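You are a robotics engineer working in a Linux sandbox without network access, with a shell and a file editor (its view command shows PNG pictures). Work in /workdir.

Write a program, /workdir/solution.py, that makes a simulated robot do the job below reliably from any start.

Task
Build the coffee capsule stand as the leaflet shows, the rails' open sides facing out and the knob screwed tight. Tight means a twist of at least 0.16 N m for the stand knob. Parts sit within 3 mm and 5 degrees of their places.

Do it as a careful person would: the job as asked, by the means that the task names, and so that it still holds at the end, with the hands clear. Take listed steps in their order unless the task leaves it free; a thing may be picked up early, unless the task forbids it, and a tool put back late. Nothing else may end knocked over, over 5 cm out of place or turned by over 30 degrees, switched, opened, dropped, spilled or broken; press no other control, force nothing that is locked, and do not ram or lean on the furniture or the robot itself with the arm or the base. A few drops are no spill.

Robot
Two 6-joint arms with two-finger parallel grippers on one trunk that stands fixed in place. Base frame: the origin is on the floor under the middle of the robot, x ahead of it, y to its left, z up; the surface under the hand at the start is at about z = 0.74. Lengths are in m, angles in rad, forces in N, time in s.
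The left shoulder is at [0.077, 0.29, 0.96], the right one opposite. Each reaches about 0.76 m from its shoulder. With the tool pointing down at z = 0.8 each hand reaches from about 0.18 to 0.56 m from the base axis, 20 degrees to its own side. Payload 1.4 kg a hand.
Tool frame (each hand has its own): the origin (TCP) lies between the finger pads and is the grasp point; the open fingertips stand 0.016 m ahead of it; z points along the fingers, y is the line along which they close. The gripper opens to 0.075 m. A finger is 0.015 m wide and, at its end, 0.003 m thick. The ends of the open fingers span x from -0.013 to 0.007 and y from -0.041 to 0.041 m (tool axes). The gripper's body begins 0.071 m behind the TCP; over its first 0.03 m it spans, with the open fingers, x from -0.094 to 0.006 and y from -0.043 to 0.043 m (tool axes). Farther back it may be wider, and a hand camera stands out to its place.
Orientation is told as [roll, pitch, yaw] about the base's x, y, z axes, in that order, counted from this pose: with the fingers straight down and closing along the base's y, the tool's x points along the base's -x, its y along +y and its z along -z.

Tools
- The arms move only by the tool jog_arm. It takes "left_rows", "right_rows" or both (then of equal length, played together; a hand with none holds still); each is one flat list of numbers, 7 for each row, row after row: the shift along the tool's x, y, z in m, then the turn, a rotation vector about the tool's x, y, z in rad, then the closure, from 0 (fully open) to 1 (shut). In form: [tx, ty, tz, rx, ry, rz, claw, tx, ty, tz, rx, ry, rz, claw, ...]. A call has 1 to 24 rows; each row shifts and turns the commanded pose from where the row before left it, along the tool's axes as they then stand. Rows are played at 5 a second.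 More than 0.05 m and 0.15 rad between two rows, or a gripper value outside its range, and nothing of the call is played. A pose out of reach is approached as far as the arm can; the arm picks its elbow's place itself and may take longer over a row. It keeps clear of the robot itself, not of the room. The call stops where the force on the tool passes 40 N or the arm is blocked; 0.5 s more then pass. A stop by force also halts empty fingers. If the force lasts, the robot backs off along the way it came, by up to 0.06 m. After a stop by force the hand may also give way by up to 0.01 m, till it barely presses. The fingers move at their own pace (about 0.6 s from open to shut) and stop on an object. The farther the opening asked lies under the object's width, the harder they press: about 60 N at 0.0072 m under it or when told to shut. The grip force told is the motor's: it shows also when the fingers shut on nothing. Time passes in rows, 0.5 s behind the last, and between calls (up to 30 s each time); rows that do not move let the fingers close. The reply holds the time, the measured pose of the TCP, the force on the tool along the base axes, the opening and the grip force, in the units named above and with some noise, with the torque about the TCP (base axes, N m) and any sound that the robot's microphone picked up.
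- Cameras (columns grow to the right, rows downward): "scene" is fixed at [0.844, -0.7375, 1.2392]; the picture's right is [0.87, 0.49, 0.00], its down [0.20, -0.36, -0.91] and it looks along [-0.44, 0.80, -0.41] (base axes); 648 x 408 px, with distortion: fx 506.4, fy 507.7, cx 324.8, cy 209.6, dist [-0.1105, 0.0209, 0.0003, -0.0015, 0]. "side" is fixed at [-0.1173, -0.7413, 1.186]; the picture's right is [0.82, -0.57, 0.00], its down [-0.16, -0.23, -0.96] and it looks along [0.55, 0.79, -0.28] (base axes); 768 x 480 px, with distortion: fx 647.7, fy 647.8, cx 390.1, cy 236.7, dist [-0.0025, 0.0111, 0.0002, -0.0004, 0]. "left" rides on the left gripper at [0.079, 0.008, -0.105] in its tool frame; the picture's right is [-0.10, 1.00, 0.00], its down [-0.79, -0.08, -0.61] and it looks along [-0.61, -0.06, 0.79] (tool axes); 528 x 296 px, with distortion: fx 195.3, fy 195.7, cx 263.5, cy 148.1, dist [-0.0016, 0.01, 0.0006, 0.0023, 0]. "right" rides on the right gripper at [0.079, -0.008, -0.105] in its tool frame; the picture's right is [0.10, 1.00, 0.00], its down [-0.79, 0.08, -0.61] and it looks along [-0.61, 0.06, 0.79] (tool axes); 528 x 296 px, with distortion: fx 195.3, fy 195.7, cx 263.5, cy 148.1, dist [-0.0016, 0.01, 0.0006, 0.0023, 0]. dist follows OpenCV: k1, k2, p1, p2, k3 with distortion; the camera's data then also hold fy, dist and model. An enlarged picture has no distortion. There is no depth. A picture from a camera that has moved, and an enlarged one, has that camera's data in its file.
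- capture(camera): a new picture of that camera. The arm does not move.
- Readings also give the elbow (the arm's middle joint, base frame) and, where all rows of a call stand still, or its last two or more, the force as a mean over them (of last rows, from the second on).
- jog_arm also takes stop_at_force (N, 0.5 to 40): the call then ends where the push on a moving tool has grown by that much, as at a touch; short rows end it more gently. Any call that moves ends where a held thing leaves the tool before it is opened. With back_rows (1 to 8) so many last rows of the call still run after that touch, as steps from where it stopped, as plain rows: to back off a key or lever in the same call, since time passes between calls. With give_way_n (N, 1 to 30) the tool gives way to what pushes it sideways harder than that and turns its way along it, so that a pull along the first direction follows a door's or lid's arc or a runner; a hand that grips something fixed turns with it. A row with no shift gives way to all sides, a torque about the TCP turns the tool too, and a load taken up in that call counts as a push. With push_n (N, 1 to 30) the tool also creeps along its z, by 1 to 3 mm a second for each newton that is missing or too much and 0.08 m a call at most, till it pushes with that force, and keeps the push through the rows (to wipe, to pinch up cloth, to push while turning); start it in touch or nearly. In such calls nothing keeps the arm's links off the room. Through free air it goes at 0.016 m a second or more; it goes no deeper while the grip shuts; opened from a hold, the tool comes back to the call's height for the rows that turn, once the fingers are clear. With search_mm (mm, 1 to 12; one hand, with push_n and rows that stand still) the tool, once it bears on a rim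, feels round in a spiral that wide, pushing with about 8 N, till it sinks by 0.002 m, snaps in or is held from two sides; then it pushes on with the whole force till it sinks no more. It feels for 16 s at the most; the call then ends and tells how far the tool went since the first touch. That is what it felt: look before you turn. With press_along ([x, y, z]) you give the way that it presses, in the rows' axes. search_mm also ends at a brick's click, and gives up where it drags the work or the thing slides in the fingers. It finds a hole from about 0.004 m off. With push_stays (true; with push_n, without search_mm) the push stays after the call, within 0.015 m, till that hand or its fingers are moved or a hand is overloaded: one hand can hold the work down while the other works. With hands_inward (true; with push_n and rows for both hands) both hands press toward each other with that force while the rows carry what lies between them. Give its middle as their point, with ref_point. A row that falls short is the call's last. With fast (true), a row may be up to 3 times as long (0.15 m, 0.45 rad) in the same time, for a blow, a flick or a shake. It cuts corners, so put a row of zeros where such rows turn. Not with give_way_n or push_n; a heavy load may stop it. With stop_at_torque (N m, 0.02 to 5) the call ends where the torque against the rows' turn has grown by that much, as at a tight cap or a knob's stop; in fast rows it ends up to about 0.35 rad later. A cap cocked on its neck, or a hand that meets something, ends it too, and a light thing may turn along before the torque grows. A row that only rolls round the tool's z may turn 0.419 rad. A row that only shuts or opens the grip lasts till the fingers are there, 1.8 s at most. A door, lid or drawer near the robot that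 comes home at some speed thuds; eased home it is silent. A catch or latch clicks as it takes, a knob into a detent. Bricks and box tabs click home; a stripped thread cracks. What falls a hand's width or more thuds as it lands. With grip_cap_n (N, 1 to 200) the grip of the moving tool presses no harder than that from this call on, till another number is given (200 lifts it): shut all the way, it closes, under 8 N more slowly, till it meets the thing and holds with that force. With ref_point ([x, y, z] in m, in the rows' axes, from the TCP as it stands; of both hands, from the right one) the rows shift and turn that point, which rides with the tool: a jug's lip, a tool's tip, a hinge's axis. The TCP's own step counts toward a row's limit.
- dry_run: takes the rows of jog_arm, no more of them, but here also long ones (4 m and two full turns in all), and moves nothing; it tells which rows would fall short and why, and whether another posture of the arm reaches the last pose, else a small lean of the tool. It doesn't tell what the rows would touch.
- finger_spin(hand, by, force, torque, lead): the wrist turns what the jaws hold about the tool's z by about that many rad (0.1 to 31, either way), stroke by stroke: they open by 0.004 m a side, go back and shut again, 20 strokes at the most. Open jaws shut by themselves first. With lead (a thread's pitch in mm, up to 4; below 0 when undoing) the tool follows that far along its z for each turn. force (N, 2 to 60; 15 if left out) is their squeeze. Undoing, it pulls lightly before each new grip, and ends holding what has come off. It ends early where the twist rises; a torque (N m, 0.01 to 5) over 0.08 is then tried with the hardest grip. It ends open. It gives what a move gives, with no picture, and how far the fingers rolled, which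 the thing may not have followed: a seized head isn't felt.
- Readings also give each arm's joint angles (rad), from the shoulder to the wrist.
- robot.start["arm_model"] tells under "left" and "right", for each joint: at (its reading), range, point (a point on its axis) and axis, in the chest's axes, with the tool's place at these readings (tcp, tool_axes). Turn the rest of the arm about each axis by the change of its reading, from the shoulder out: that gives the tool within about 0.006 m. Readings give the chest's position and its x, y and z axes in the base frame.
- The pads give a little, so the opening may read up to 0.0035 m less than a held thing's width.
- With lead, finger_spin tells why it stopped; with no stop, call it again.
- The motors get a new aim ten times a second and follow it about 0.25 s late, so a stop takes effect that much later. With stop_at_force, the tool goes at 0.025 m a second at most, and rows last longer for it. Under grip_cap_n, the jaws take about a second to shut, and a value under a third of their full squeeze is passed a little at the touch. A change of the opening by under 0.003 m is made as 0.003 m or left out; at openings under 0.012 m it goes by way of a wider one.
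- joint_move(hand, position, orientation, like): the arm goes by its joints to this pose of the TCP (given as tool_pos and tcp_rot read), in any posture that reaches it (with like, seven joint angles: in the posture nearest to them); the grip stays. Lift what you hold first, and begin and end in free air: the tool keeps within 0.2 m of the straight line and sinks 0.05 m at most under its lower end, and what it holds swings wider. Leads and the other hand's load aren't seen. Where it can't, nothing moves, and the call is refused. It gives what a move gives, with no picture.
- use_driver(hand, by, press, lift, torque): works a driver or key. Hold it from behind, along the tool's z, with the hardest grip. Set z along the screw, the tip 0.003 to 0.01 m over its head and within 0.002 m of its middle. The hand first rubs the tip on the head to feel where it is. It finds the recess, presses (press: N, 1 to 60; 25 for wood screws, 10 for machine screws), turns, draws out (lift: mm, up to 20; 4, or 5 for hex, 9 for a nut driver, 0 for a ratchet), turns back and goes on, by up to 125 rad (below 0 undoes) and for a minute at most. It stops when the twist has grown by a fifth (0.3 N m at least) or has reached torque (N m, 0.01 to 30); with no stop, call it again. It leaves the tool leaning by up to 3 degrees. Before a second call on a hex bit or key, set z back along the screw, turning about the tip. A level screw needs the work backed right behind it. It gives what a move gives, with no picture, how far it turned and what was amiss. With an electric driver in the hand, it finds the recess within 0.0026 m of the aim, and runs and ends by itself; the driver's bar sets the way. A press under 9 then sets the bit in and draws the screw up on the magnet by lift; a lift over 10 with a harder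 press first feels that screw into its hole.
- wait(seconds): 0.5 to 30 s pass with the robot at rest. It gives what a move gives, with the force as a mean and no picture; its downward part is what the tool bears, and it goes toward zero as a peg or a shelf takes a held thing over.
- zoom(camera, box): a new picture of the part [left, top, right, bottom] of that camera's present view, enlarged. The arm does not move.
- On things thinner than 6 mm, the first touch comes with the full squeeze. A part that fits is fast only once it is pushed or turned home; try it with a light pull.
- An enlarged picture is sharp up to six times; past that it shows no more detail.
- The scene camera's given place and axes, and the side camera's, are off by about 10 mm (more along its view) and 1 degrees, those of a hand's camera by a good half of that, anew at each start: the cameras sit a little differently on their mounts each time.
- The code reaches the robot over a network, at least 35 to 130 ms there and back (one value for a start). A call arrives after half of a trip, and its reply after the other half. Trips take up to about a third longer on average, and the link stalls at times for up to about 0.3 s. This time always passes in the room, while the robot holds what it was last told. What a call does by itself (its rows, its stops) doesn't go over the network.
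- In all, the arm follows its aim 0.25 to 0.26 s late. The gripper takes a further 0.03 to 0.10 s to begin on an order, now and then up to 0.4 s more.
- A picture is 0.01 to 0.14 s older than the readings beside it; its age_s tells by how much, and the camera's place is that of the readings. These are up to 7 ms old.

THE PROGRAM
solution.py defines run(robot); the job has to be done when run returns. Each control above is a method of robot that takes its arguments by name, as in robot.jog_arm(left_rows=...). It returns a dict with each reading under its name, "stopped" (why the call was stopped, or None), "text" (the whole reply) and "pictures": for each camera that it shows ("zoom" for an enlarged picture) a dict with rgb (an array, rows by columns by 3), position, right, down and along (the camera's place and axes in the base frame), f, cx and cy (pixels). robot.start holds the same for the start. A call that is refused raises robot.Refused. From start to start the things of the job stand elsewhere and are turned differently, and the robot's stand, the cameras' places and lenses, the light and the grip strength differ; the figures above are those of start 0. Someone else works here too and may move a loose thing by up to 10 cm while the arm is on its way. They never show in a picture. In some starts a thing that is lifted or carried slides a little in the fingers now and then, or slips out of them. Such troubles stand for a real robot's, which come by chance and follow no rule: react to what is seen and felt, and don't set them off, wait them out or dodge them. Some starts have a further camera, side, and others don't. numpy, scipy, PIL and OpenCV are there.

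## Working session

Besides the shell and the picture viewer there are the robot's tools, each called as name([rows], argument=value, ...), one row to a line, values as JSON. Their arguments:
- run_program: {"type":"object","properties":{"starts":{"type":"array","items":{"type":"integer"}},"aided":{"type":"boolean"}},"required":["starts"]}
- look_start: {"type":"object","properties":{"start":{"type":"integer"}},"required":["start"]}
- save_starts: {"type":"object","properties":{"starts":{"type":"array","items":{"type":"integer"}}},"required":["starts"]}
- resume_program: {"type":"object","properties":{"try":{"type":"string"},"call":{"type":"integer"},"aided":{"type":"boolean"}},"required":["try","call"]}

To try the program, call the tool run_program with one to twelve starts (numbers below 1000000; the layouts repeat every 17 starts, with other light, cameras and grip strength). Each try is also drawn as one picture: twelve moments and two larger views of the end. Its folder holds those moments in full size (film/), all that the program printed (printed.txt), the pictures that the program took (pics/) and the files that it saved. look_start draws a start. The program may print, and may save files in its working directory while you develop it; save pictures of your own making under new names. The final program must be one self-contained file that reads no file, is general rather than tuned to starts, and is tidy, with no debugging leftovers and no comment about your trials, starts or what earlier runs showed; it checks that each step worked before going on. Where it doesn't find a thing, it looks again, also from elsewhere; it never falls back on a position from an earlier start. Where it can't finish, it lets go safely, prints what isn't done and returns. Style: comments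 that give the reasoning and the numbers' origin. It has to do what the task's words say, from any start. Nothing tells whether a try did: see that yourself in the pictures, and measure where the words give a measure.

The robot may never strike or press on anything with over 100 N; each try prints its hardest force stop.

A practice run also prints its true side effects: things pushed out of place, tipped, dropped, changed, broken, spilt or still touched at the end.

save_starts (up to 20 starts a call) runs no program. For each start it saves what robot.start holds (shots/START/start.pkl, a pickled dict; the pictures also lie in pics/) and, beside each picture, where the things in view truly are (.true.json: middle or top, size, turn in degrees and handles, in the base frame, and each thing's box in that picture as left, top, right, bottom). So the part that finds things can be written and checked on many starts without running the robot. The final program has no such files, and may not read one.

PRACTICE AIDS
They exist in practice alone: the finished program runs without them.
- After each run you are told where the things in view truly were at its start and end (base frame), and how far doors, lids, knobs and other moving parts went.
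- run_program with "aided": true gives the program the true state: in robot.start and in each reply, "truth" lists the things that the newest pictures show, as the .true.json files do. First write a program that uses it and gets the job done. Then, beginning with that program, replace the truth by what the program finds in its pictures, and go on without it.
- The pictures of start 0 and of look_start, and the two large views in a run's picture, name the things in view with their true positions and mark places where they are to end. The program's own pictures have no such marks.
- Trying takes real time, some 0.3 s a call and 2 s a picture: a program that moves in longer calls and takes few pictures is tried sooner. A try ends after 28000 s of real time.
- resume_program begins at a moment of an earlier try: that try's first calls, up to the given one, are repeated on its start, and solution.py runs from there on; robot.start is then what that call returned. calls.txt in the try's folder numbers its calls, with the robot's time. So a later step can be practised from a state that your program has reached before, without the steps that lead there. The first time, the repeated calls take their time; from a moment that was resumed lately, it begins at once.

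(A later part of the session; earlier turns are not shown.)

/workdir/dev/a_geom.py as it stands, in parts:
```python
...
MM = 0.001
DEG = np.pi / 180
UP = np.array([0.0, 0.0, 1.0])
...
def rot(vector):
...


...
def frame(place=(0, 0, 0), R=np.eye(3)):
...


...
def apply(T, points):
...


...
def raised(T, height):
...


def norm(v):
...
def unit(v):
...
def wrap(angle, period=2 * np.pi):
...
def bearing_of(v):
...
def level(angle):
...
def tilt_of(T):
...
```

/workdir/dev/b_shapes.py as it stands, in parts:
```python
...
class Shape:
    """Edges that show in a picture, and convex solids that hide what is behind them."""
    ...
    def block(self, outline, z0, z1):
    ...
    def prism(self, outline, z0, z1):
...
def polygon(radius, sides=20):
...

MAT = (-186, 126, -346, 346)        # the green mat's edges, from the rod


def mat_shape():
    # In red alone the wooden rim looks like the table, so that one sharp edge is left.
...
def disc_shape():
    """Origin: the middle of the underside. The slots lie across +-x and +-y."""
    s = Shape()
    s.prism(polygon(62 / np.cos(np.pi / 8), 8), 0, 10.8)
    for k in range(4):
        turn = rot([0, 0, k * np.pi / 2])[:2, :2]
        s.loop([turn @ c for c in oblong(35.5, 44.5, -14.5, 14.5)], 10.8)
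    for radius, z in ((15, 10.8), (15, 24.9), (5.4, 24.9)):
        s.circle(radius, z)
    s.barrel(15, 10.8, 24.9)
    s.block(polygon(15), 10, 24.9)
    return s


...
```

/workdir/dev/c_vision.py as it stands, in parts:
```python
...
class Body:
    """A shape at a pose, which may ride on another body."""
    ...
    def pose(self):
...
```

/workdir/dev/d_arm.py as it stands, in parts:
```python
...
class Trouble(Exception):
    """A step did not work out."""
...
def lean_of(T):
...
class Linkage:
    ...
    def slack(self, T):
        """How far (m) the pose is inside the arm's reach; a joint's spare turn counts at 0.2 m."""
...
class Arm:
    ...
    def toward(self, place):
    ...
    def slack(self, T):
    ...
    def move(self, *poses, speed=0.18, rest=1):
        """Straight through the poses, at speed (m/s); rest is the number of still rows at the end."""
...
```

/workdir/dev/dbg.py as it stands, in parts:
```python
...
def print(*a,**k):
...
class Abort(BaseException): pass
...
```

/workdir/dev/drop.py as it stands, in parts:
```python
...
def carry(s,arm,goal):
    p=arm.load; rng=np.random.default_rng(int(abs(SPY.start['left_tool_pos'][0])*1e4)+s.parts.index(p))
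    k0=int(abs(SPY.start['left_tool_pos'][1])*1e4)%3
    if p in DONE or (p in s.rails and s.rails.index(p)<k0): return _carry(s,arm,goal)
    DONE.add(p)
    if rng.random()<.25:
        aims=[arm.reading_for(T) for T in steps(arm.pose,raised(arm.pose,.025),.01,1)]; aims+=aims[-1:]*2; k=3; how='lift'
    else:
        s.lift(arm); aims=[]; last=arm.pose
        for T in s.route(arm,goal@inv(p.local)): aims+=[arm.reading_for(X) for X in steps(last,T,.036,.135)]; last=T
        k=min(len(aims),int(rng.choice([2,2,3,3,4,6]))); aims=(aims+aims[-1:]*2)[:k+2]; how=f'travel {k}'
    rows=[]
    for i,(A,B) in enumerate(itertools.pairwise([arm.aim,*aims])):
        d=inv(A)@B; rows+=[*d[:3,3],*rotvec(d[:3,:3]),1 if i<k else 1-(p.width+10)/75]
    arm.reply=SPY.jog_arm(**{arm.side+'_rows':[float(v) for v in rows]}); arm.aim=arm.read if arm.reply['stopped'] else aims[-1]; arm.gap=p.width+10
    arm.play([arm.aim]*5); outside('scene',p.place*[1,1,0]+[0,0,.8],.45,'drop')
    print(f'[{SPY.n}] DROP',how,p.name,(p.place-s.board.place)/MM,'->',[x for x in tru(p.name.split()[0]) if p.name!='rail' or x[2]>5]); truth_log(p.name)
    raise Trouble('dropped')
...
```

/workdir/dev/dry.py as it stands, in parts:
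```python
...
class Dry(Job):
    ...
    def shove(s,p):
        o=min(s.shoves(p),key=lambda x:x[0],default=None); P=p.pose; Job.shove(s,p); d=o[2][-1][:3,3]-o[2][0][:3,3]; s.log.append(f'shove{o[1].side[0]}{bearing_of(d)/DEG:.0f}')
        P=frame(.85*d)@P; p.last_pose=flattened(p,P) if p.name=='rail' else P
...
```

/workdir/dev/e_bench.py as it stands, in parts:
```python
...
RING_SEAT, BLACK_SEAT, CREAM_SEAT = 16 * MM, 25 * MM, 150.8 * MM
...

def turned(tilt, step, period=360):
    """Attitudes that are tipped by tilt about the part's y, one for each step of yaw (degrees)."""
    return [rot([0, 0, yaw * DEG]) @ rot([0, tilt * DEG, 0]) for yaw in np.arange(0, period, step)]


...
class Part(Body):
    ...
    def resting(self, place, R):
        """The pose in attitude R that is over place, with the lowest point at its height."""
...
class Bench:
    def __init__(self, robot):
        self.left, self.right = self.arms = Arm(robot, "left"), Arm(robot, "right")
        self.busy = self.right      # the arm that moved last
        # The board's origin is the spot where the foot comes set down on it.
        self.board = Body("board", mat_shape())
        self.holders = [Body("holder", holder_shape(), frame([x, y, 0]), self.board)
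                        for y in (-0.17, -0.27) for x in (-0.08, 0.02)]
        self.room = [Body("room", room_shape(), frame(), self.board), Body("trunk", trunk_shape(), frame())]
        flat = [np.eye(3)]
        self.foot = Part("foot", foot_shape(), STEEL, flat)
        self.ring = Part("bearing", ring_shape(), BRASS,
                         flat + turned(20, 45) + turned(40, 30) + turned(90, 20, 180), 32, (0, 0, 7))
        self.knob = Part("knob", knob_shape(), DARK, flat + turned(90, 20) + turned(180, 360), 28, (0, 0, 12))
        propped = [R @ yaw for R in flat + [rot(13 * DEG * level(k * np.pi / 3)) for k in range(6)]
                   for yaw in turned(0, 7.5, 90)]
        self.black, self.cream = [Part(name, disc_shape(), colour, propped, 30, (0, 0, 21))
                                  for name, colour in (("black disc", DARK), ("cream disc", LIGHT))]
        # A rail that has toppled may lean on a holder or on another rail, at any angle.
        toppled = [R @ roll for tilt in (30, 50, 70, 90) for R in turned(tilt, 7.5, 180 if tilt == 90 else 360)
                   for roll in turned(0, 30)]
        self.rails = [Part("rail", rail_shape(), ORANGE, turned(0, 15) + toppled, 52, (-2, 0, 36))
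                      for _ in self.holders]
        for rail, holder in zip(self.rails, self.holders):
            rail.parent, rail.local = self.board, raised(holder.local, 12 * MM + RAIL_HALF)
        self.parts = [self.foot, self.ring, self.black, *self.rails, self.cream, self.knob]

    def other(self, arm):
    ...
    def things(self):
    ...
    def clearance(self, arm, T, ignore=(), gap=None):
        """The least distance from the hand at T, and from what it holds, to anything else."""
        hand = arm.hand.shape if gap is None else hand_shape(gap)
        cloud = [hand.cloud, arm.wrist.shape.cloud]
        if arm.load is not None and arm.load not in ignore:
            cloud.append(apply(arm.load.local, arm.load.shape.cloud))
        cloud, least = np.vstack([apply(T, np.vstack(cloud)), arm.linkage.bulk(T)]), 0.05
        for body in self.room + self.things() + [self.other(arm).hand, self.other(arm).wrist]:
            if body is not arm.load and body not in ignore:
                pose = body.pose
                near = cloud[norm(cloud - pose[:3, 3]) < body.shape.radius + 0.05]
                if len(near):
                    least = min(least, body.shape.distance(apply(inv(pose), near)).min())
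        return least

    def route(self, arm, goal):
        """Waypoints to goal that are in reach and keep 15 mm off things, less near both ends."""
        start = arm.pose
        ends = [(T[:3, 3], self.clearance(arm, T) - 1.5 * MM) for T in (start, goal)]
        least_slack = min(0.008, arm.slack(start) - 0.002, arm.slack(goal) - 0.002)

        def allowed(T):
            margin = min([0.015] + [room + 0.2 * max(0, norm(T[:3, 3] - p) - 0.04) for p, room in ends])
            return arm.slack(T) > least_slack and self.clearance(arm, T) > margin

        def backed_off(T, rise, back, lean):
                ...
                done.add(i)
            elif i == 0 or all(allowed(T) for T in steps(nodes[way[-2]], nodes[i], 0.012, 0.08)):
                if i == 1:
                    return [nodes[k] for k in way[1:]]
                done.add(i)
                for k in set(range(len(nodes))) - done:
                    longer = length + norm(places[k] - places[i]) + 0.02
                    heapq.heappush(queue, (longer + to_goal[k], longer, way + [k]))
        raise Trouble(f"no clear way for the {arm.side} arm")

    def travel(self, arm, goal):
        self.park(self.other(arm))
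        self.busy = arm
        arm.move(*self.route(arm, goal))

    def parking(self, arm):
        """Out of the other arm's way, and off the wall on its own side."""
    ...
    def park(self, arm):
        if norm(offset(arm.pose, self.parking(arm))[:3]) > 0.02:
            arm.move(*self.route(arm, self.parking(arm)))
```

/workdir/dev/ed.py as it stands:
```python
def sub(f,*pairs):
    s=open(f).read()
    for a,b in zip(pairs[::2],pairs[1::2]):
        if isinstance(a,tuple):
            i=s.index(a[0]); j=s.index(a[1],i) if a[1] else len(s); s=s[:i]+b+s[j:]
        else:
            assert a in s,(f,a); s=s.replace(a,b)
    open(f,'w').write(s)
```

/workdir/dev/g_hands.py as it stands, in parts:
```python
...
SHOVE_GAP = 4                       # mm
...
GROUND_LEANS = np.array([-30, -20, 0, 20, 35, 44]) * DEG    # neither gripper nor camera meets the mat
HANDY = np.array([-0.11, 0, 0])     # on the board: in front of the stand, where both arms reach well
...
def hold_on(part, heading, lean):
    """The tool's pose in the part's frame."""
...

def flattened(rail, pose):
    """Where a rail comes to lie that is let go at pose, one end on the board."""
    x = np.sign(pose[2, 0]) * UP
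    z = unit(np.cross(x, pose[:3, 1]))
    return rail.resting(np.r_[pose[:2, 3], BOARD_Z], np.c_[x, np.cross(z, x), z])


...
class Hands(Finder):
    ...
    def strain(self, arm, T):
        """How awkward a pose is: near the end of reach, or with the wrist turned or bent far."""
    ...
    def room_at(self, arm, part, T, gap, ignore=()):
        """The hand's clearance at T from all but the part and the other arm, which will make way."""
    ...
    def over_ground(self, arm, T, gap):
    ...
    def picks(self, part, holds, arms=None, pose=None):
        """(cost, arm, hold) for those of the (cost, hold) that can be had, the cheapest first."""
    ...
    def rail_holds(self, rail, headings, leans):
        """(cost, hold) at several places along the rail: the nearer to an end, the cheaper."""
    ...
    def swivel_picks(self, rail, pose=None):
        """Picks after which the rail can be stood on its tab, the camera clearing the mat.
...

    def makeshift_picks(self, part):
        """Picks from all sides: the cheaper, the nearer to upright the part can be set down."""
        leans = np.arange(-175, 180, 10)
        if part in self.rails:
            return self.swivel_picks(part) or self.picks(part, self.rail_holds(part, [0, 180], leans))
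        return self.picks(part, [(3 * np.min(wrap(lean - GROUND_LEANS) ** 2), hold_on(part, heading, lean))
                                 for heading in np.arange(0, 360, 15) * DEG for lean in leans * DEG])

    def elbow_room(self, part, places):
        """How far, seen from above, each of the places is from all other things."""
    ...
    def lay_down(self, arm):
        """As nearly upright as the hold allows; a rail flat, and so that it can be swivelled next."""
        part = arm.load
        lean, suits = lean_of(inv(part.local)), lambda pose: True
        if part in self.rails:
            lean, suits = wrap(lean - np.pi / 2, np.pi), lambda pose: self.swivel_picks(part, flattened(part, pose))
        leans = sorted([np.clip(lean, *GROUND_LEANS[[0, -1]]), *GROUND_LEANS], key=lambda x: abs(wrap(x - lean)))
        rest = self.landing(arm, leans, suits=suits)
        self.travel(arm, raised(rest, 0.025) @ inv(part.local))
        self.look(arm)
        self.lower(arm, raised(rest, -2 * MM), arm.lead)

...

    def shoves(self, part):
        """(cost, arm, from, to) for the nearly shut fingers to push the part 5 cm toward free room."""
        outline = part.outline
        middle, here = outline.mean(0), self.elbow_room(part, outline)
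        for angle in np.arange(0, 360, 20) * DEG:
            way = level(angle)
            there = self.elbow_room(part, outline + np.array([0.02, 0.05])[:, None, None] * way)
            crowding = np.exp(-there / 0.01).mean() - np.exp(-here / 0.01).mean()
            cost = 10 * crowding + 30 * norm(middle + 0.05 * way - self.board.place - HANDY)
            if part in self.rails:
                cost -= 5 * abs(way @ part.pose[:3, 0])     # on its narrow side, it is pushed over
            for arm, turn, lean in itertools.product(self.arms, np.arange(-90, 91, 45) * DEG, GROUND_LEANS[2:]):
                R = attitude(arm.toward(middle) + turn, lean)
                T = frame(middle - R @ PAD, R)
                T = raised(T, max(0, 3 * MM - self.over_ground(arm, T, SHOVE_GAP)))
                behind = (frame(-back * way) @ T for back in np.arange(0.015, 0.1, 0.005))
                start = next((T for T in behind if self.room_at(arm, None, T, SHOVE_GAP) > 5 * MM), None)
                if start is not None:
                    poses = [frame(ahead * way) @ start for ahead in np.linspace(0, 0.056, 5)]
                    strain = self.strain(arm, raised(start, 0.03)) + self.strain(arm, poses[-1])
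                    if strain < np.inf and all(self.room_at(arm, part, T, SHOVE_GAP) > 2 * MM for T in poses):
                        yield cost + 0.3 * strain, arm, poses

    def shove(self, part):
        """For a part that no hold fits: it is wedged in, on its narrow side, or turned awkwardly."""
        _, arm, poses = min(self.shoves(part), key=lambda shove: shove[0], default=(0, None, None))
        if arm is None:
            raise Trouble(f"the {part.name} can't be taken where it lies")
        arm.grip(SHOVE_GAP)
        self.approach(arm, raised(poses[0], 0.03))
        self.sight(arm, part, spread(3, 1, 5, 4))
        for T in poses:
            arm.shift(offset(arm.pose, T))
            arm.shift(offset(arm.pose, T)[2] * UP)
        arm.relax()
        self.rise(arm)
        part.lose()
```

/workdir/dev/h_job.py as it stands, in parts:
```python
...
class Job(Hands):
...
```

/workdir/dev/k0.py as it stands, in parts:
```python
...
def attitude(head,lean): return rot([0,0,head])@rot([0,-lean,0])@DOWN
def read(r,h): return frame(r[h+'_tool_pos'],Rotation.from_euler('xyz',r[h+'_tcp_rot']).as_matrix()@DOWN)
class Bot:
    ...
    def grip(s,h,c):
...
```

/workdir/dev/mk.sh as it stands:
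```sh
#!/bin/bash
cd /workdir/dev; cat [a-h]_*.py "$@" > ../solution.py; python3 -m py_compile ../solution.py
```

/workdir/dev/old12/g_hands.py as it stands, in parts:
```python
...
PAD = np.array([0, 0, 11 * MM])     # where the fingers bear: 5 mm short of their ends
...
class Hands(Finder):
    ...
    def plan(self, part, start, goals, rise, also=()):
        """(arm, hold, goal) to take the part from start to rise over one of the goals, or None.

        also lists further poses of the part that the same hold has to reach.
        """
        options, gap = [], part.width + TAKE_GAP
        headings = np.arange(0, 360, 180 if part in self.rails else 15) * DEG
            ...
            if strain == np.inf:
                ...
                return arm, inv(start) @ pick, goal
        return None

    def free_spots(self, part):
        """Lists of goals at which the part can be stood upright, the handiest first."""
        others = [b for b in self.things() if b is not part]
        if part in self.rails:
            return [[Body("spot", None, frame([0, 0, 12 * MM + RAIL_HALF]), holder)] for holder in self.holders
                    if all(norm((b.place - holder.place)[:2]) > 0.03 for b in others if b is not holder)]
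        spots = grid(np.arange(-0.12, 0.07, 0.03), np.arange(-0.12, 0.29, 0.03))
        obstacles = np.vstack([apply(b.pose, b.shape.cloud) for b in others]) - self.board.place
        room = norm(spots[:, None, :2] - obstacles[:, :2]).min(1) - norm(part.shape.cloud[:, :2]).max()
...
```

```bash
cd /workdir/dev; python3 - <<'EOF'
from ed import sub
sub('e_bench.py',
'''def turned(tilt''','''def eaves_shape():
    """From the cream disc on the stand: the space under it, which no hand gets into from above."""
    s = Shape()
    s.block(OCTAGON, (BLACK_SEAT - CREAM_SEAT) / MM, 0)
    return s


def turned(tilt''',
'''        # A rail that has toppled may''','''        self.eaves = Body("eaves", eaves_shape(), frame(), self.cream)
        # A rail that has toppled may''',
'''        for body in self.room + self.things() + [self.other(arm).hand, self.other(arm).wrist]:
''','''        eaves = [self.eaves] if self.cream.seat and self.cream.known else []
        for body in self.room + self.things() + eaves + [self.other(arm).hand, self.other(arm).wrist]:
''',
'''        propped = [R @ yaw''','''        # A disc that has fallen may lie with one edge on another part.
        propped = [R @ yaw''')
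sub('b_shapes.py','''    s.prism(polygon(62 / np.cos(np.pi / 8), 8), 0, 10.8)''','''    s.prism(OCTAGON, 0, 10.8)''',
'''from the rod

''','''from the rod
OCTAGON = polygon(62 / np.cos(np.pi / 8), 8)    # a disc's outline

''')
s=open('g_hands.py').read()
a=s.index('    def shoves(self'); b=s.index('        arm.grip(SHOVE_GAP)')
s=s[:a]+'''    def shoving_stances(self, part):
        """(arm, pose) with the nearly shut fingers where the part now lies.

        Right beside the stand the hand has room only if it is rolled away from it.
        """
        middle = part.outline.mean(0)
        for arm, turn, lean, roll in itertools.product(self.arms, range(-90, 91, 30), GROUND_LEANS[2:], (-30, 0, 30)):
            heading = arm.toward(middle) + turn * DEG
            R = rot(roll * DEG * level(heading)) @ attitude(heading, lean)
            T = frame(middle - R @ PAD, R)
            T = raised(T, max(0, 3 * MM - self.over_ground(arm, T, SHOVE_GAP)))
            if (apply(T, PAD)[2] < part.outline[:, 2].max() + 2 * MM and self.strain(arm, T) < np.inf
                    and self.room_at(arm, part, T, SHOVE_GAP) > 2 * MM):
                yield arm, T

    def plan_shove(self, part):
        """(arm, poses) to push the part 5 cm toward free room."""
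        outline, stances, options = part.outline, list(self.shoving_stances(part)), []
        for way in map(level, np.arange(0, 360, 15) * DEG):
            there = self.elbow_room(part, outline + np.array([0.02, 0.05])[:, None, None] * way)
            cost = 10 * np.exp(-there / 0.01).mean() + 30 * norm(outline.mean(0) + 0.05 * way - self.board.place - HANDY)
            if part in self.rails:
                cost -= 5 * abs(way @ part.pose[:3, 0])     # on its narrow side, it is pushed over
            options += [(cost + 0.3 * self.strain(arm, T), arm, T, way) for arm, T in stances]
        for _, arm, T, way in sorted(options, key=lambda option: option[0]):
            behind = itertools.takewhile(lambda T: self.room_at(arm, part, T, SHOVE_GAP) > 2 * MM,
                                         (frame(-back * way) @ T for back in np.arange(0.02, 0.1, 0.005)))
            start = next((T for T in behind if self.room_at(arm, None, T, SHOVE_GAP) > 5 * MM), None)
            if start is not None and self.strain(arm, raised(start, 0.03)) < np.inf:
                poses = [frame(ahead * way) @ start for ahead in np.linspace(0, 0.056, 5)]
                if all(arm.slack(T) > 0.012 and self.room_at(arm, part, T, SHOVE_GAP) > 2 * MM for T in poses[::-1]):
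                    return arm, poses
        raise Trouble(f"the {part.name} can't be taken where it lies")

    def shove(self, part):
        """For a part that no hold fits: it is wedged in, on its narrow side, or turned awkwardly."""
        arm, poses = self.plan_shove(part)
'''+s[b:]
open('g_hands.py','w').write(s)
sub('g_hands.py',
'''def flattened(rail, pose):
    """Where a rail comes to lie that is let go at pose, one end on the board."""
    x = np.sign(pose[2, 0]) * UP
    z = unit(np.cross(x, pose[:3, 1]))
    return rail.resting(''','''def flattened(part, pose):
    """Where a part comes to lie, on its side, that is let go at pose with one end on the board."""
    x, z = np.copysign(1, pose[2, 0]) * UP, level(bearing_of(pose[:3, 2]))
    return part.resting(''',
'''    def makeshift_picks(self, part):
        """Picks from all sides: the cheaper, the nearer to upright the part can be set down."""
        leans = np.arange(-175, 180, 10)
        if part in self.rails:
            return self.swivel_picks(part) or self.picks(part, self.rail_holds(part, [0, 180], leans))
        return self.picks(part, [(3 * np.min(wrap(lean - GROUND_LEANS) ** 2), hold_on(part, heading, lean))
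                                 for heading in np.arange(0, 360, 15) * DEG for lean in leans * DEG])
''','''    def round_picks(self, part, leans, pose=None):
        """Picks from all round: the cheaper, the nearer to upright the part can be set down."""
        holds = [(3 * np.min(wrap(lean * DEG - GROUND_LEANS) ** 2), hold_on(part, heading * DEG, lean * DEG))
                 for heading in range(0, 360, 15) for lean in leans]
        return self.picks(part, holds, pose=pose)

    def makeshift_picks(self, part):
        leans = range(-175, 180, 10)
        if part in self.rails:
            return self.swivel_picks(part) or self.picks(part, self.rail_holds(part, [0, 180], leans))
        return self.round_picks(part, leans)
''',
'''        """As nearly upright as the hold allows; a rail flat, and so that it can be swivelled next."""
        part = arm.load
        lean, suits = lean_of(inv(part.local)), lambda pose: True
        if part in self.rails:
            lean, suits = wrap(lean - np.pi / 2, np.pi), lambda pose: self.swivel_picks(part, flattened(part, pose))
''','''        """As nearly upright as the hold allows, but a rail flat; and so that the next hold can right it."""
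        def suits(pose):
            if part in self.rails:
                return self.swivel_picks(part, flattened(part, pose))
            return tilt_of(pose) < 40 * DEG or self.round_picks(part, range(-55, 70, 10), flattened(part, pose))

        part = arm.load
        lean = lean_of(inv(part.local))
        if part in self.rails:
            lean = wrap(lean - np.pi / 2, np.pi)
''')
sub('dry.py','''o=min(s.shoves(p),key=lambda x:x[0],default=None); P=p.pose; Job.shove(s,p); d=o[2][-1][:3,3]-o[2][0][:3,3]; s.log.append(f'shove{o[1].side[0]}''','''o=s.plan_shove(p); s.plan_shove=lambda p:o; P=p.pose; Job.shove(s,p); del s.plan_shove; d=o[1][-1][:3,3]-o[1][0][:3,3]; s.log.append(f'shove{o[0].side[0]}''')
EOF
export OMP_NUM_THREADS=1 OPENBLAS_NUM_THREADS=1; (timeout 550 python3 drynear.py kn 12 13 > /tmp/n1 2>&1 &  timeout 550 python3 drynear.py kn 12 1 > /tmp/n2 2>&1; wait); cat /tmp/n1 /tmp/n2 | cut -c1-150
```

```text
13 knob 180 r95 at 0 -67 FAIL the knob can't be taken where it lies plan_shove<shove<make_reachable 1s
13 knob 180 r95 at 30 28 FAIL the knob can't be taken where it lies plan_shove<shove<make_reachable 2s shovel-60
13 knob 0 r95 at 60 0 ok 4s shovel150 kn:l45se
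13 knob 180 r95 at 90 -31 ok 5s Gl45 put105 Gl25 put35 kn:l35se
13 knob 0 r77 at 120 0 ok 4s shovel-165 kn:l50se
13 knob 180 r77 at 150 30 ok 5s shovel-135 Gl55 put95 Gl25 put35 kn:l35se
13 knob 180 r95 at 180 -65 ok 4s Gl55 put95 Gl25 put35 kn:l35se
13 knob 90 r95 at 210 -173 ok 4s Gr55 put5 kn:l40se
13 knob 90 r95 at 240 -66 ok 4s Gr46 put15 kn:l40se
13 knob 0 r95 at 270 0 ok 3s kn:r45se
13 knob 90 r77 at 300 -7 FAIL the knob can't be taken where it lies plan_shove<shove<make_reachable 1s shover15
13 knob 180 r77 at 330 -94 FAIL the knob can't be taken where it lies plan_shove<shove<make_reachable 1s
13 ok 276 52s slack 3 play<move<rise<start_thread be:l35se bl:l35se ra:l40slD ra:r50slDx3 uplx2 cr:l40se kn:l40se
1 knob 90 r95 at 0 52 FAIL no clear way for the right arm route<travel<approach<shove<shove<make_reachable 9s
1 knob 180 r95 at 30 113 ok 9s shovel135 Gl45 put105 Gl36 put25 kn:r40se
1 knob 180 r95 at 60 -61 ok 7s Gl45 put105 Gl36 put25 kn:r40se
1 knob 90 r77 at 90 -162 ok 14s shovel165 Gr26 put35 kn:l35se
1 knob 90 r77 at 120 -88 ok 8s shovel30 shovel165 Gl45 put91 Gr45 put15 kn:l35se
1 knob 0 r95 at 150 0 FAIL no clear way for the left arm route<travel<carry 5s kn:l45se
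1 knob 90 r77 at 180 109 ok 5s shovel-120 kn:r50se
1 knob 180 r77 at 210 48 ok 6s shover135 Gr-35 put101 kn:l50se
1 knob 90 r77 at 240 73 FAIL the knob can't be taken where it lies plan_shove<shove<make_reachable 1s
1 knob 90 r95 at 270 -89 ok 4s Gr46 put15 kn:l35se
1 knob 0 r77 at 300 0 ok 4s shover-135 kn:r40se
1 knob 0 r77 at 330 0 FAIL no clear way for the right arm route<travel<lay_down<put_aside<put_aside<make_reachable 4s shover45 Gr-25
1 ok 275 86s slack 12  be:r35se bl:r40se ra:r25slD ra:r40slD ra:r30sl ra:r40slD upr upl cr:l40se kn:l40se
```

```bash
cd /workdir/dev; python3 - <<'EOF'
from ed import sub
sub('e_bench.py',
'''    def route(self, arm, goal):
        """Waypoints to goal that are in reach and keep 15 mm off things, less near both ends."""
''','''    def route(self, arm, goal, widening):
        """Waypoints to goal that are in reach and keep 15 mm off things, or None.

        Near both ends the room that there is will do; from there it has to grow at the rate widening.
        """
''',
'''room + 0.2 * max(0''','''room + widening * max(0''',
'''        raise Trouble(f"no clear way for the {arm.side} arm")
''','''        return None

    def go(self, arm, goal):
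        # A narrow lane, such as that between the stand and the trunk, is taken slowly.
        for widening, speed in ((0.2, 0.18), (0.02, 0.05)):
            way = self.route(arm, goal, widening)
            if way:
                return arm.move(*way, speed=speed)
        raise Trouble(f"no clear way for the {arm.side} arm")
''',
'''        arm.move(*self.route(arm, goal))''','''        self.go(arm, goal)''',
'''arm.move(*self.route(arm, self.parking(arm)))''','''self.go(arm, self.parking(arm))''')
sub('drop.py','s.route(arm,goal@inv(p.local))','s.route(arm,goal@inv(p.local),.2) or s.route(arm,goal@inv(p.local),.02)')
EOF
export OMP_NUM_THREADS=1 OPENBLAS_NUM_THREADS=1; (timeout 550 python3 drynear.py knbe 12 10 > /tmp/n1 2>&1 &  timeout 550 python3 drynear.py kn 12 1 0 > /tmp/n2 2>&1; wait); cat /tmp/n1 /tmp/n2 | grep -v " ok [0-9]*s" | cut -c1-150; cat /tmp/n1 /tmp/n2 | wc -l; cd ..; ./dryall | cut -c1-150
```

```text
10 knob 180 r77 at 0 82 FAIL the knob can't be taken where it lies plan_shove<shove<make_reachable 1s
10 knob 90 r77 at 330 123 FAIL the knob can't be taken where it lies plan_shove<shove<make_reachable 1s
10 knob 180 r77 at 0 165 FAIL the knob can't be taken where it lies plan_shove<shove<make_reachable 1s
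10 knob 90 r95 at 270 25 FAIL no clear way for the left arm go<travel<approach<grasp<grasp<make_reachable 6s
10 knob 180 r77 at 330 -59 FAIL no clear way for the left arm go<travel<approach<grasp<grasp<make_reachable 10s shover45
10 ok 292 197s slack -6 play<move<leave_knob<start_thread be:r35se bl:l35se ra:r25slD ra:r40slD ra:r30sl ra:r40slD upr upl cr:l35se kn- Gl-15 put0 kn:
1 knob 90 r95 at 0 52 FAIL no clear way for the right arm go<travel<approach<shove<shove<make_reachable 16s
1 knob 90 r77 at 240 73 FAIL the knob can't be taken where it lies plan_shove<shove<make_reachable 1s
1 ok 275 101s slack 12  be:r35se bl:r40se ra:r25slD ra:r40slD ra:r30sl ra:r40slD upr upl cr:l40se kn:l40se
0 knob 90 r95 at 0 15 FAIL the knob can't be taken where it lies plan_shove<shove<make_reachable 0s
0 knob 0 r77 at 30 0 FAIL the knob can't be taken where it lies plan_shove<shove<make_reachable 3s shovel-45
0 ok 276 62s slack 3 play<move<rise<start_thread be:r35se bl:l40se ra:r40slDx4 upr upl cr:l40se kn:l35se
63
0 ok 276 14s ack 3 play<move<rise<start_thread be:r35 bl:l40 ra:r40Dx4 upr upl cr:l40 kn:l35se
1 ok 275 11s ack 12  be:r35 bl:r40 ra:r25D ra:r40D ra:r30 ra:r40D upr upl cr:l40 kn:l40se
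2 ok 278 14s ack 2 play<move<leave_knob<screw be:l35 bl:r45 ra:r40Dx3 ra:r45D upr upl cr:l45 kn:r40se
3 ok 276 12s ack 5 play<move<rise<start_thread be:r35 bl:r45 ra:r35D ra:r40Dx3 upr upl cr:l40 kn:r50se
4 ok 274 13s ack -11 play<move<leave_knob<start_thread be:r35 bl:r40 ra:r35D ra:r40Dx3 uprx2 cr:l45 kn:l45se
5 ok 292 14s ack 19  be- Gl-15 put25 be:r35 bl:l35 ra:r35D ra:r40Dx3 upr upl cr:l40 kn:l40se
6 ok 276 15s ack 22  be:r35 bl:r40 ra:r35D ra:r40Dx3 uprx2 cr:l45 kn:r45se
7 ok 277 13s ack 4 play<move<rise<start_thread be:l35 bl:l40 ra:r35D ra:r40Dx3 upr upl cr:l40 kn:r45se
8 ok 278 12s ack 4 play<move<rise<start_thread be:r35 bl:l45 ra:r40Dx4 upr upl cr:l50 kn:r40se
9 ok 292 16s ack 21  be- Gl-15 put25 be:r35 bl:l40 ra:r40Dx4 upr upl cr:l40 kn:r40se
10 ok 292 16s ack -6 play<move<leave_knob<start_thread be:r35 bl:l35 ra:r25D ra:r40D ra:r30 ra:r40D upr upl cr:l35 kn- Gl-15 put0 kn:r45se
11 ok 275 14s ack 8  be:l35 bl:l35 ra:l40D ra:r50Dx3 uplx2 cr:l40 kn:l40se
12 ok 276 13s ack 3 play<move<rise<start_thread be:l35 bl:l35 ra:r35D ra:r40Dx3 upr upl cr:l40 kn:l35se
13 ok 276 14s ack 3 play<move<rise<start_thread be:l35 bl:l35 ra:l40D ra:r50Dx3 uplx2 cr:l40 kn:l40se
14 ok 276 13s ack 12  be:r35 bl:r40 ra:r35D ra:r40Dx3 upr upl cr:l45 kn:r35se
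15 ok 276 12s ack 19  be:l35 bl:l35 ra:r35D ra:r40Dx3 upr upl cr:l40 kn:l45se
16 ok 289 15s ack 20  be- Gr5 put0 be:r35 bl:r40 ra:r40Dx4 upr upl cr:r40 kn:r40se
```

```bash
cd /workdir/dev; cat >> drop.py <<'EOF'
def screw(s,arm): print('REACHED SCREW'); raise Abort()
Job.screw=screw
EOF
./mk.sh dbg.py drop.py
```

```text
(no output)
```

run_program(starts=[10,4,2,12,13,8], aided=true)

```text
start 10: the program ran to its end; ended at 2404 s after 1055 calls; force stops 0; side effects: none; picture: runs/032_start10/film.png
truly, at the start (base frame, m): thrust bearing middle [0.322, 0.198, 0.756], turned 167.0 degrees; black stand disc middle [0.267, 0.381, 0.764], turned -20.0 degrees; capsule rail middle [0.428, -0.12, 0.821], turned -90.0 degrees; capsule rail middle [0.428, -0.22, 0.821], turned -90.0 degrees; capsule rail middle [0.328, -0.12, 0.821], turned -90.0 degrees; capsule rail middle [0.328, -0.22, 0.821], turned -90.0 degrees; cream stand disc middle [0.466, 0.351, 0.764], turned -83.0 degrees; stand knob middle [0.304, 0.051, 0.763], turned 35.0 degrees; letter box door of flat 8 middle [0.242, -0.546, 1.007], turned to 0.0 degrees (shut 0.0, open 88.0); letter flap of flat 8 middle [0.242, -0.546, 1.04], turned to -0.0 degrees (shut 0.0, open 80.0); letter box door of flat 6 middle [0.242, -0.546, 1.132], turned to 0.0 degrees (shut 0.0, open 88.0); letter flap of flat 6 middle [0.242, -0.546, 1.165], turned to -0.0 degrees (shut 0.0, open 80.0); letter box lock of flat 5 middle [0.412, -0.56, 1.115], turned to 0.0 degrees (shut 0.0, open 90.0); letter box lock of flat 6 middle [0.142, -0.56, 1.115], turned to 0.0 degrees (shut 0.0, open 90.0); letter box door of flat 7 middle [0.512, -0.546, 1.007], turned to 0.0 degrees (shut 0.0, open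 88.0); letter flap of flat 7 middle [0.512, -0.546, 1.04], turned to -0.0 degrees (shut 0.0, open 80.0)
truly, at the end (base frame, m): thrust bearing middle [0.41, 0.05, 0.772], turned -170.0 degrees; black stand disc middle [0.409, 0.05, 0.789], turned 2.0 degrees; capsule rail middle [0.261, 0.203, 0.758], turned -6.0 degrees; capsule rail middle [0.368, 0.049, 0.845], turned 90.0 degrees; capsule rail middle [0.451, 0.051, 0.845], turned 90.0 degrees; capsule rail middle [0.408, 0.092, 0.845], turned 0.0 degrees; cream stand disc middle [0.466, 0.351, 0.764], turned -83.0 degrees; stand knob middle [0.304, 0.051, 0.763], turned 35.0 degrees; letter box door of flat 8 middle [0.242, -0.546, 1.007], turned to 0.0 degrees (shut 0.0, open 88.0); letter flap of flat 8 middle [0.242, -0.546, 1.04], turned to -0.0 degrees (shut 0.0, open 80.0); letter box lock of flat 7 middle [0.412, -0.56, 0.99], turned to 0.0 degrees (shut 0.0, open 90.0); letter box door of flat 6 middle [0.242, -0.546, 1.132], turned to 0.0 degrees (shut 0.0, open 88.0); capsule stand foot middle [0.41, 0.05, 0.845], turned -90.0 degrees; letter box lock of flat 5 middle [0.412, -0.56, 1.115], turned to 0.0 degrees (shut 0.0, open 90.0); letter flap of flat 6 middle [0.242, -0.546, 1.165], turned to -0.0 degrees (shut 0.0, open 80.0); green work board middle [0.38, 0.05, 0.752], turned -90.0 degrees
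truly, parts that move: letter box door of flat 8 turns from 0 (shut) to 88 (open) degrees: 0 at the start, 0 to 0 on the way, 0 at the end; letter flap of flat 8 turns from 0 (shut) to 80 (open) degrees: -0 at the start, -0 to -0 on the way, -0 at the end; letter box door of flat 6 turns from 0 (shut) to 88 (open) degrees: 0 at the start, 0 to 0 on the way, 0 at the end; letter flap of flat 6 turns from 0 (shut) to 80 (open) degrees: -0 at the start, -0 to -0 on the way, -0 at the end; letter box lock of flat 5 turns from 0 (shut) to 90 (open) degrees: 0 at the start, 0 to 0 on the way, 0 at the end; letter box lock of flat 6 turns from 0 (shut) to 90 (open) degrees: 0 at the start, 0 to 0 on the way, 0 at the end; letter box door of flat 7 turns from 0 (shut) to 88 (open) degrees: 0 at the start, 0 to 0 on the way, 0 at the end; letter flap of flat 7 turns from 0 (shut) to 80 (open) degrees: -0 at the start, -0 to -0 on the way, -0 at the end

start 4: the program ran to its end; ended at 1110 s after 909 calls; force stops 0; side effects: none; picture: runs/032_start4/film.png
truly, at the start (base frame, m): thrust bearing middle [0.323, 0.048, 0.756], turned 29.0 degrees; black stand disc middle [0.335, 0.201, 0.764], turned 138.0 degrees; capsule rail middle [0.478, -0.27, 0.821], turned -90.0 degrees; capsule rail middle [0.478, -0.37, 0.821], turned -90.0 degrees; capsule rail middle [0.378, -0.27, 0.821], turned -90.0 degrees; capsule rail middle [0.378, -0.37, 0.821], turned -90.0 degrees; cream stand disc middle [0.511, 0.121, 0.764], turned 81.0 degrees; stand knob middle [0.345, -0.044, 0.763], turned 159.0 degrees; letter box door of flat 8 middle [0.292, -0.696, 1.007], turned to 0.0 degrees (shut 0.0, open 88.0); letter flap of flat 8 middle [0.292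, -0.696, 1.04], turned to -0.0 degrees (shut 0.0, open 80.0); letter box lock of flat 8 middle [0.192, -0.71, 0.99], turned to 0.0 degrees (shut 0.0, open 90.0); letter box door of flat 6 middle [0.292, -0.696, 1.132], turned to 0.0 degrees (shut 0.0, open 88.0); capsule stand foot middle [0.46, -0.1, 0.845], turned -90.0 degrees; green work board middle [0.43, -0.1, 0.752], turned -90.0 degrees; letter box door of flat 7 middle [0.562, -0.696, 1.007], turned to 0.0 degrees (shut 0.0, open 88.0); letter flap of flat 7 middle [0.562, -0.696, 1.04], turned to -0.0 degrees (shut 0.0, open 80.0)
truly, at the end (base frame, m): thrust bearing middle [0.461, -0.1, 0.772], turned 8.0 degrees; black stand disc middle [0.46, -0.099, 0.789], turned -109.0 degrees; capsule rail middle [0.447, -0.139, 0.845], turned 161.0 degrees; capsule rail middle [0.421, -0.086, 0.845], turned -111.0 degrees; capsule rail middle [0.5, -0.112, 0.845], turned 73.0 degrees; capsule rail middle [0.474, -0.06, 0.845], turned 160.0 degrees; cream stand disc middle [0.46, -0.099, 0.915], turned 71.0 degrees; stand knob middle [0.46, -0.1, 0.946], turned 108.0 degrees; capsule stand foot middle [0.46, -0.1, 0.845], turned -90.0 degrees; green work board middle [0.43, -0.1, 0.752], turned -90.0 degrees; letter box door of flat 8 middle [0.292, -0.696, 1.007], turned to 0.0 degrees (shut 0.0, open 88.0); letter box door of flat 6 middle [0.292, -0.696, 1.132], turned to 0.0 degrees (shut 0.0, open 88.0); letter box lock of flat 7 middle [0.462, -0.71, 0.99], turned to 0.0 degrees (shut 0.0, open 90.0); capsule stand leaflet middle [0.774, -0.171, 0.873], turned -97.0 degrees; letter box door of flat 7 middle [0.562, -0.696, 1.007], turned to 0.0 degrees (shut 0.0, open 88.0); letter flap of flat 7 middle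 [0.562, -0.696, 1.04], turned to -0.0 degrees (shut 0.0, open 80.0)
truly, parts that move: letter box door of flat 8 turns from 0 (shut) to 88 (open) degrees: 0 at the start, 0 to 0 on the way, 0 at the end; letter flap of flat 8 turns from 0 (shut) to 80 (open) degrees: -0 at the start, -0 to -0 on the way, -0 at the end; letter box lock of flat 8 turns from 0 (shut) to 90 (open) degrees: 0 at the start, 0 to 0 on the way, 0 at the end; letter box door of flat 6 turns from 0 (shut) to 88 (open) degrees: 0 at the start, 0 to 0 on the way, 0 at the end; letter box door of flat 7 turns from 0 (shut) to 88 (open) degrees: 0 at the start, 0 to 0 on the way, 0 at the end; letter flap of flat 7 turns from 0 (shut) to 80 (open) degrees: -0 at the start, -0 to -0 on the way, -0 at the end; letter box lock of flat 7 turns from 0 (shut) to 90 (open) degrees: 0 at the start, 0 to 0 on the way, 0 at the end; letter box lock of flat 5 turns from 0 (shut) to 90 (open) degrees: 0 at the start, 0 to 0 on the way, 0 at the end

start 2: the program ran to its end; ended at 1497 s after 1004 calls; force stops 0; side effects: none; picture: runs/032_start2/film.png
truly, at the start (base frame, m): thrust bearing middle [0.34, -0.196, 0.756], turned 88.0 degrees; black stand disc middle [0.351, 0.08, 0.764], turned 125.0 degrees; capsule rail middle [0.528, -0.17, 0.821], turned -90.0 degrees; capsule rail middle [0.528, -0.27, 0.821], turned -90.0 degrees; capsule rail middle [0.428, -0.17, 0.821], turned -90.0 degrees; capsule rail middle [0.428, -0.27, 0.821], turned -90.0 degrees; cream stand disc middle [0.516, 0.296, 0.764], turned 145.0 degrees; stand knob middle [0.407, -0.069, 0.763], turned 50.0 degrees; green work board middle [0.48, 0.0, 0.752], turned -90.0 degrees; capsule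 stand foot middle [0.51, 0.0, 0.845], turned -90.0 degrees; capsule stand leaflet middle [0.761, -0.098, 0.873], turned -90.0 degrees
truly, at the end (base frame, m): thrust bearing middle [0.511, 0.001, 0.772], turned 81.0 degrees; black stand disc middle [0.51, 0.001, 0.789], turned -102.0 degrees; capsule rail middle [0.519, 0.041, 0.845], turned 168.0 degrees; capsule rail middle [0.502, -0.04, 0.845], turned 168.0 degrees; capsule rail middle [0.551, -0.007, 0.845], turned 78.0 degrees; capsule rail middle [0.47, 0.01, 0.845], turned 77.0 degrees; cream stand disc middle [0.51, 0.001, 0.915], turned 78.0 degrees; stand knob middle [0.51, 0.0, 0.946], turned -13.0 degrees; capsule stand foot middle [0.51, 0.0, 0.845], turned -90.0 degrees; green work board middle [0.48, 0.0, 0.752], turned -90.0 degrees; capsule stand leaflet middle [0.761, -0.098, 0.873], turned -90.0 degrees
truly, parts that move: letter box door of flat 8 turns from 0 (shut) to 88 (open) degrees: 0 at the start, 0 to 0 on the way, 0 at the end; letter box lock of flat 7 turns from 0 (shut) to 90 (open) degrees: 0 at the start, 0 to 0 on the way, 0 at the end; letter flap of flat 8 turns from 0 (shut) to 80 (open) degrees: -0 at the start, -0 to -0 on the way, -0 at the end; letter box lock of flat 8 turns from 0 (shut) to 90 (open) degrees: 0 at the start, 0 to 0 on the way, 0 at the end; letter box door of flat 6 turns from 0 (shut) to 88 (open) degrees: 0 at the start, 0 to 0 on the way, 0 at the end; letter box lock of flat 5 turns from 0 (shut) to 90 (open) degrees: 0 at the start, 0 to 0 on the way, 0 at the end; letter box door of flat 7 turns from 0 (shut) to 88 (open) degrees: 0 at the start, 0 to 0 on the way, 0 at the end; letter flap of flat 7 turns from 0 (shut) to 80 (open) degrees: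 -0 at the start, -0 to -0 on the way, -0 at the end

start 12: the program ran to its end; ended at 1848 s after 1085 calls; force stops 0; side effects: none; picture: runs/032_start12/film.png
truly, at the start (base frame, m): thrust bearing middle [0.381, 0.146, 0.756], turned 109.0 degrees; black stand disc middle [0.339, 0.338, 0.764], turned -28.0 degrees; capsule rail middle [0.478, -0.17, 0.821], turned -90.0 degrees; capsule rail middle [0.478, -0.27, 0.821], turned -90.0 degrees; capsule rail middle [0.378, -0.17, 0.821], turned -90.0 degrees; capsule rail middle [0.378, -0.27, 0.821], turned -90.0 degrees; cream stand disc middle [0.555, 0.231, 0.764], turned -18.0 degrees; stand knob middle [0.318, -0.05, 0.763], turned -132.0 degrees; capsule stand foot middle [0.46, 0.0, 0.845], turned -90.0 degrees; green work board middle [0.43, 0.0, 0.752], turned -90.0 degrees
truly, at the end (base frame, m): thrust bearing middle [0.46, 0.0, 0.772], turned 114.0 degrees; black stand disc middle [0.46, 0.0, 0.789], turned 87.0 degrees; capsule rail middle [0.462, 0.041, 0.845], turned -4.0 degrees; capsule rail middle [0.428, 0.001, 0.846], turned -93.0 degrees; capsule rail middle [0.502, -0.003, 0.845], turned 87.0 degrees; capsule rail middle [0.479, -0.27, 0.821], turned 91.0 degrees; cream stand disc middle [0.555, 0.231, 0.764], turned -18.0 degrees; stand knob middle [0.318, -0.05, 0.763], turned -132.0 degrees; capsule stand foot middle [0.46, 0.0, 0.845], turned -90.0 degrees; green work board middle [0.43, 0.0, 0.752], turned -90.0 degrees; letter box lock of flat 7 middle [0.462, -0.61, 0.99], turned to 0.0 degrees (shut 0.0, open 90.0); letter box door of flat 7 middle [0.562, -0.596, 1.007], turned to 0.0 degrees (shut 0.0, open 88.0); letter flap of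 flat 7 middle [0.562, -0.596, 1.04], turned to -0.0 degrees (shut 0.0, open 80.0); letter box door of flat 8 middle [0.292, -0.596, 1.007], turned to 0.0 degrees (shut 0.0, open 88.0); capsule stand leaflet middle [0.8, -0.06, 0.873], turned -74.0 degrees; letter box door of flat 5 middle [0.562, -0.596, 1.132], turned to 0.0 degrees (shut 0.0, open 88.0)
truly, parts that move: letter box door of flat 8 turns from 0 (shut) to 88 (open) degrees: 0 at the start, 0 to 0 on the way, 0 at the end; letter box door of flat 6 turns from 0 (shut) to 88 (open) degrees: 0 at the start, 0 to 0 on the way, 0 at the end; letter box lock of flat 7 turns from 0 (shut) to 90 (open) degrees: 0 at the start, 0 to 0 on the way, 0 at the end; letter box door of flat 7 turns from 0 (shut) to 88 (open) degrees: 0 at the start, 0 to 0 on the way, 0 at the end; letter flap of flat 7 turns from 0 (shut) to 80 (open) degrees: -0 at the start, -0 to -0 on the way, -0 at the end; letter flap of flat 8 turns from 0 (shut) to 80 (open) degrees: -0 at the start, -0 to -0 on the way, -0 at the end; letter box lock of flat 8 turns from 0 (shut) to 90 (open) degrees: 0 at the start, 0 to 0 on the way, 0 at the end; letter box lock of flat 5 turns from 0 (shut) to 90 (open) degrees: 0 at the start, 0 to 0 on the way, 0 at the end

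start 13: the program ran to its end; ended at 2909 s after 1413 calls; force stops 0; side effects: none; picture: runs/032_start13/film.png
truly, at the start (base frame, m): thrust bearing middle [0.337, 0.142, 0.756], turned -14.0 degrees; black stand disc middle [0.38, 0.319, 0.764], turned 106.0 degrees; capsule rail middle [0.528, -0.07, 0.821], turned -90.0 degrees; capsule rail middle [0.528, -0.17, 0.821], turned -90.0 degrees; capsule rail middle [0.428, -0.07, 0.821], turned -90.0 degrees; capsule rail middle [0.428, -0.17, 0.821], turned -90.0 degrees; cream stand disc middle [0.572, 0.271, 0.764], turned -37.0 degrees; stand knob middle [0.373, 0.065, 0.763], turned -55.0 degrees; capsule stand foot middle [0.51, 0.1, 0.845], turned -90.0 degrees; green work board middle [0.48, 0.1, 0.752], turned -90.0 degrees; letter box door of flat 8 middle [0.342, -0.496, 1.007], turned to 0.0 degrees (shut 0.0, open 88.0); letter flap of flat 8 middle [0.342, -0.496, 1.04], turned to -0.0 degrees (shut 0.0, open 80.0); letter box door of flat 6 middle [0.342, -0.496, 1.132], turned to 0.0 degrees (shut 0.0, open 88.0)
truly, at the end (base frame, m): thrust bearing middle [0.511, 0.101, 0.772], turned -12.0 degrees; black stand disc middle [0.511, 0.101, 0.79], turned 82.0 degrees; capsule rail middle [0.561, -0.005, 0.765], turned -68.0 degrees; capsule rail middle [0.505, 0.016, 0.79], turned -1.0 degrees; capsule rail middle [0.467, 0.105, 0.845], turned -98.0 degrees; capsule rail middle [0.529, -0.17, 0.821], turned -89.0 degrees; cream stand disc middle [0.572, 0.271, 0.764], turned -37.0 degrees; stand knob middle [0.372, 0.066, 0.763], turned -54.0 degrees; letter box door of flat 8 middle [0.342, -0.496, 1.007], turned to 0.0 degrees (shut 0.0, open 88.0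); letter flap of flat 8 middle [0.342, -0.496, 1.04], turned to -0.0 degrees (shut 0.0, open 80.0); letter box door of flat 6 middle [0.342, -0.496, 1.132], turned to 0.0 degrees (shut 0.0, open 88.0); letter box lock of flat 7 middle [0.512, -0.51, 0.99], turned to 0.0 degrees (shut 0.0, open 90.0); letter box door of flat 7 middle [0.612, -0.496, 1.007], turned to 0.0 degrees (shut 0.0, open 88.0); letter flap of flat 7 middle [0.612, -0.496, 1.04], turned to -0.0 degrees (shut 0.0, open 80.0); letter box door of flat 5 middle [0.612, -0.496, 1.132], turned to 0.0 degrees (shut 0.0, open 88.0)
truly, parts that move: letter box door of flat 8 turns from 0 (shut) to 88 (open) degrees: 0 at the start, 0 to 0 on the way, 0 at the end; letter flap of flat 8 turns from 0 (shut) to 80 (open) degrees: -0 at the start, -0 to -0 on the way, -0 at the end; letter box door of flat 6 turns from 0 (shut) to 88 (open) degrees: 0 at the start, 0 to 0 on the way, 0 at the end; letter box lock of flat 7 turns from 0 (shut) to 90 (open) degrees: 0 at the start, 0 to 0 on the way, 0 at the end; letter box door of flat 7 turns from 0 (shut) to 88 (open) degrees: 0 at the start, 0 to 0 on the way, 0 at the end; letter box lock of flat 8 turns from 0 (shut) to 90 (open) degrees: 0 at the start, 0 to 0 on the way, 0 at the end; letter box lock of flat 5 turns from 0 (shut) to 90 (open) degrees: 0 at the start, 0 to 0 on the way, 0 at the end; letter flap of flat 7 turns from 0 (shut) to 80 (open) degrees: -0 at the start, -0 to -0 on the way, -0 at the end

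start 8: the program ran to its end; ended at 1204 s after 625 calls; force stops 0; side effects: none; picture: runs/032_start8/film.png
truly, at the start (base frame, m): thrust bearing middle [0.327, -0.037, 0.756], turned 162.0 degrees; black stand disc middle [0.426, 0.264, 0.764], turned 10.0 degrees; capsule rail middle [0.528, -0.22, 0.821], turned -90.0 degrees; capsule rail middle [0.528, -0.32, 0.821], turned -90.0 degrees; capsule rail middle [0.428, -0.22, 0.821], turned -90.0 degrees; capsule rail middle [0.428, -0.32, 0.821], turned -90.0 degrees; cream stand disc middle [0.622, 0.115, 0.764], turned 35.0 degrees; stand knob middle [0.372, 0.05, 0.763], turned -14.0 degrees; letter box lock of flat 8 middle [0.242, -0.66, 0.99], turned to 0.0 degrees (shut 0.0, open 90.0); letter flap of flat 8 middle [0.342, -0.646, 1.04], turned to -0.0 degrees (shut 0.0, open 80.0); letter box door of flat 8 middle [0.342, -0.646, 1.007], turned to 0.0 degrees (shut 0.0, open 88.0); letter box door of flat 6 middle [0.342, -0.646, 1.132], turned to 0.0 degrees (shut 0.0, open 88.0); green work board middle [0.48, -0.05, 0.752], turned -90.0 degrees; capsule stand foot middle [0.51, -0.05, 0.845], turned -90.0 degrees; letter box door of flat 7 middle [0.612, -0.646, 1.007], turned to 0.0 degrees (shut 0.0, open 88.0)
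truly, at the end (base frame, m): thrust bearing middle [0.51, -0.05, 0.772], turned 162.0 degrees; black stand disc middle [0.51, -0.05, 0.79], turned -11.0 degrees; capsule rail middle [0.488, -0.261, 0.758], turned 179.0 degrees; capsule rail middle [0.44, -0.16, 0.781], turned 123.0 degrees; capsule rail middle [0.424, -0.081, 0.779], turned 176.0 degrees; capsule rail middle [0.467, -0.042, 0.844], turned -102.0 degrees; cream stand disc middle [0.622, 0.115, 0.764], turned 34.0 degrees; stand knob middle [0.372, 0.05, 0.763], turned -14.0 degrees; letter box door of flat 8 middle [0.342, -0.646, 1.007], turned to 0.0 degrees (shut 0.0, open 88.0); letter flap of flat 8 middle [0.342, -0.646, 1.04], turned to -0.0 degrees (shut 0.0, open 80.0); letter box door of flat 6 middle [0.342, -0.646, 1.132], turned to 0.0 degrees (shut 0.0, open 88.0); letter box lock of flat 7 middle [0.512, -0.66, 0.99], turned to 0.0 degrees (shut 0.0, open 90.0); letter box door of flat 7 middle [0.612, -0.646, 1.007], turned to 0.0 degrees (shut 0.0, open 88.0); letter flap of flat 7 middle [0.612, -0.646, 1.04], turned to -0.0 degrees (shut 0.0, open 80.0); letter box door of flat 5 middle [0.612, -0.646, 1.132], turned to 0.0 degrees (shut 0.0, open 88.0)
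truly, parts that move: letter box lock of flat 8 turns from 0 (shut) to 90 (open) degrees: 0 at the start, 0 to 0 on the way, 0 at the end; letter flap of flat 8 turns from 0 (shut) to 80 (open) degrees: -0 at the start, -0 to -0 on the way, -0 at the end; letter box door of flat 8 turns from 0 (shut) to 88 (open) degrees: 0 at the start, 0 to 0 on the way, 0 at the end; letter box door of flat 6 turns from 0 (shut) to 88 (open) degrees: 0 at the start, 0 to 0 on the way, 0 at the end; letter box door of flat 7 turns from 0 (shut) to 88 (open) degrees: 0 at the start, 0 to 0 on the way, 0 at the end; letter flap of flat 6 turns from 0 (shut) to 80 (open) degrees: -0 at the start, -0 to -0 on the way, -0 at the end; letter box lock of flat 7 turns from 0 (shut) to 90 (open) degrees: 0 at the start, 0 to 0 on the way, 0 at the end; letter box lock of flat 5 turns from 0 (shut) to 90 (open) degrees: 0 at the start, 0 to 0 on the way, 0 at the end
```

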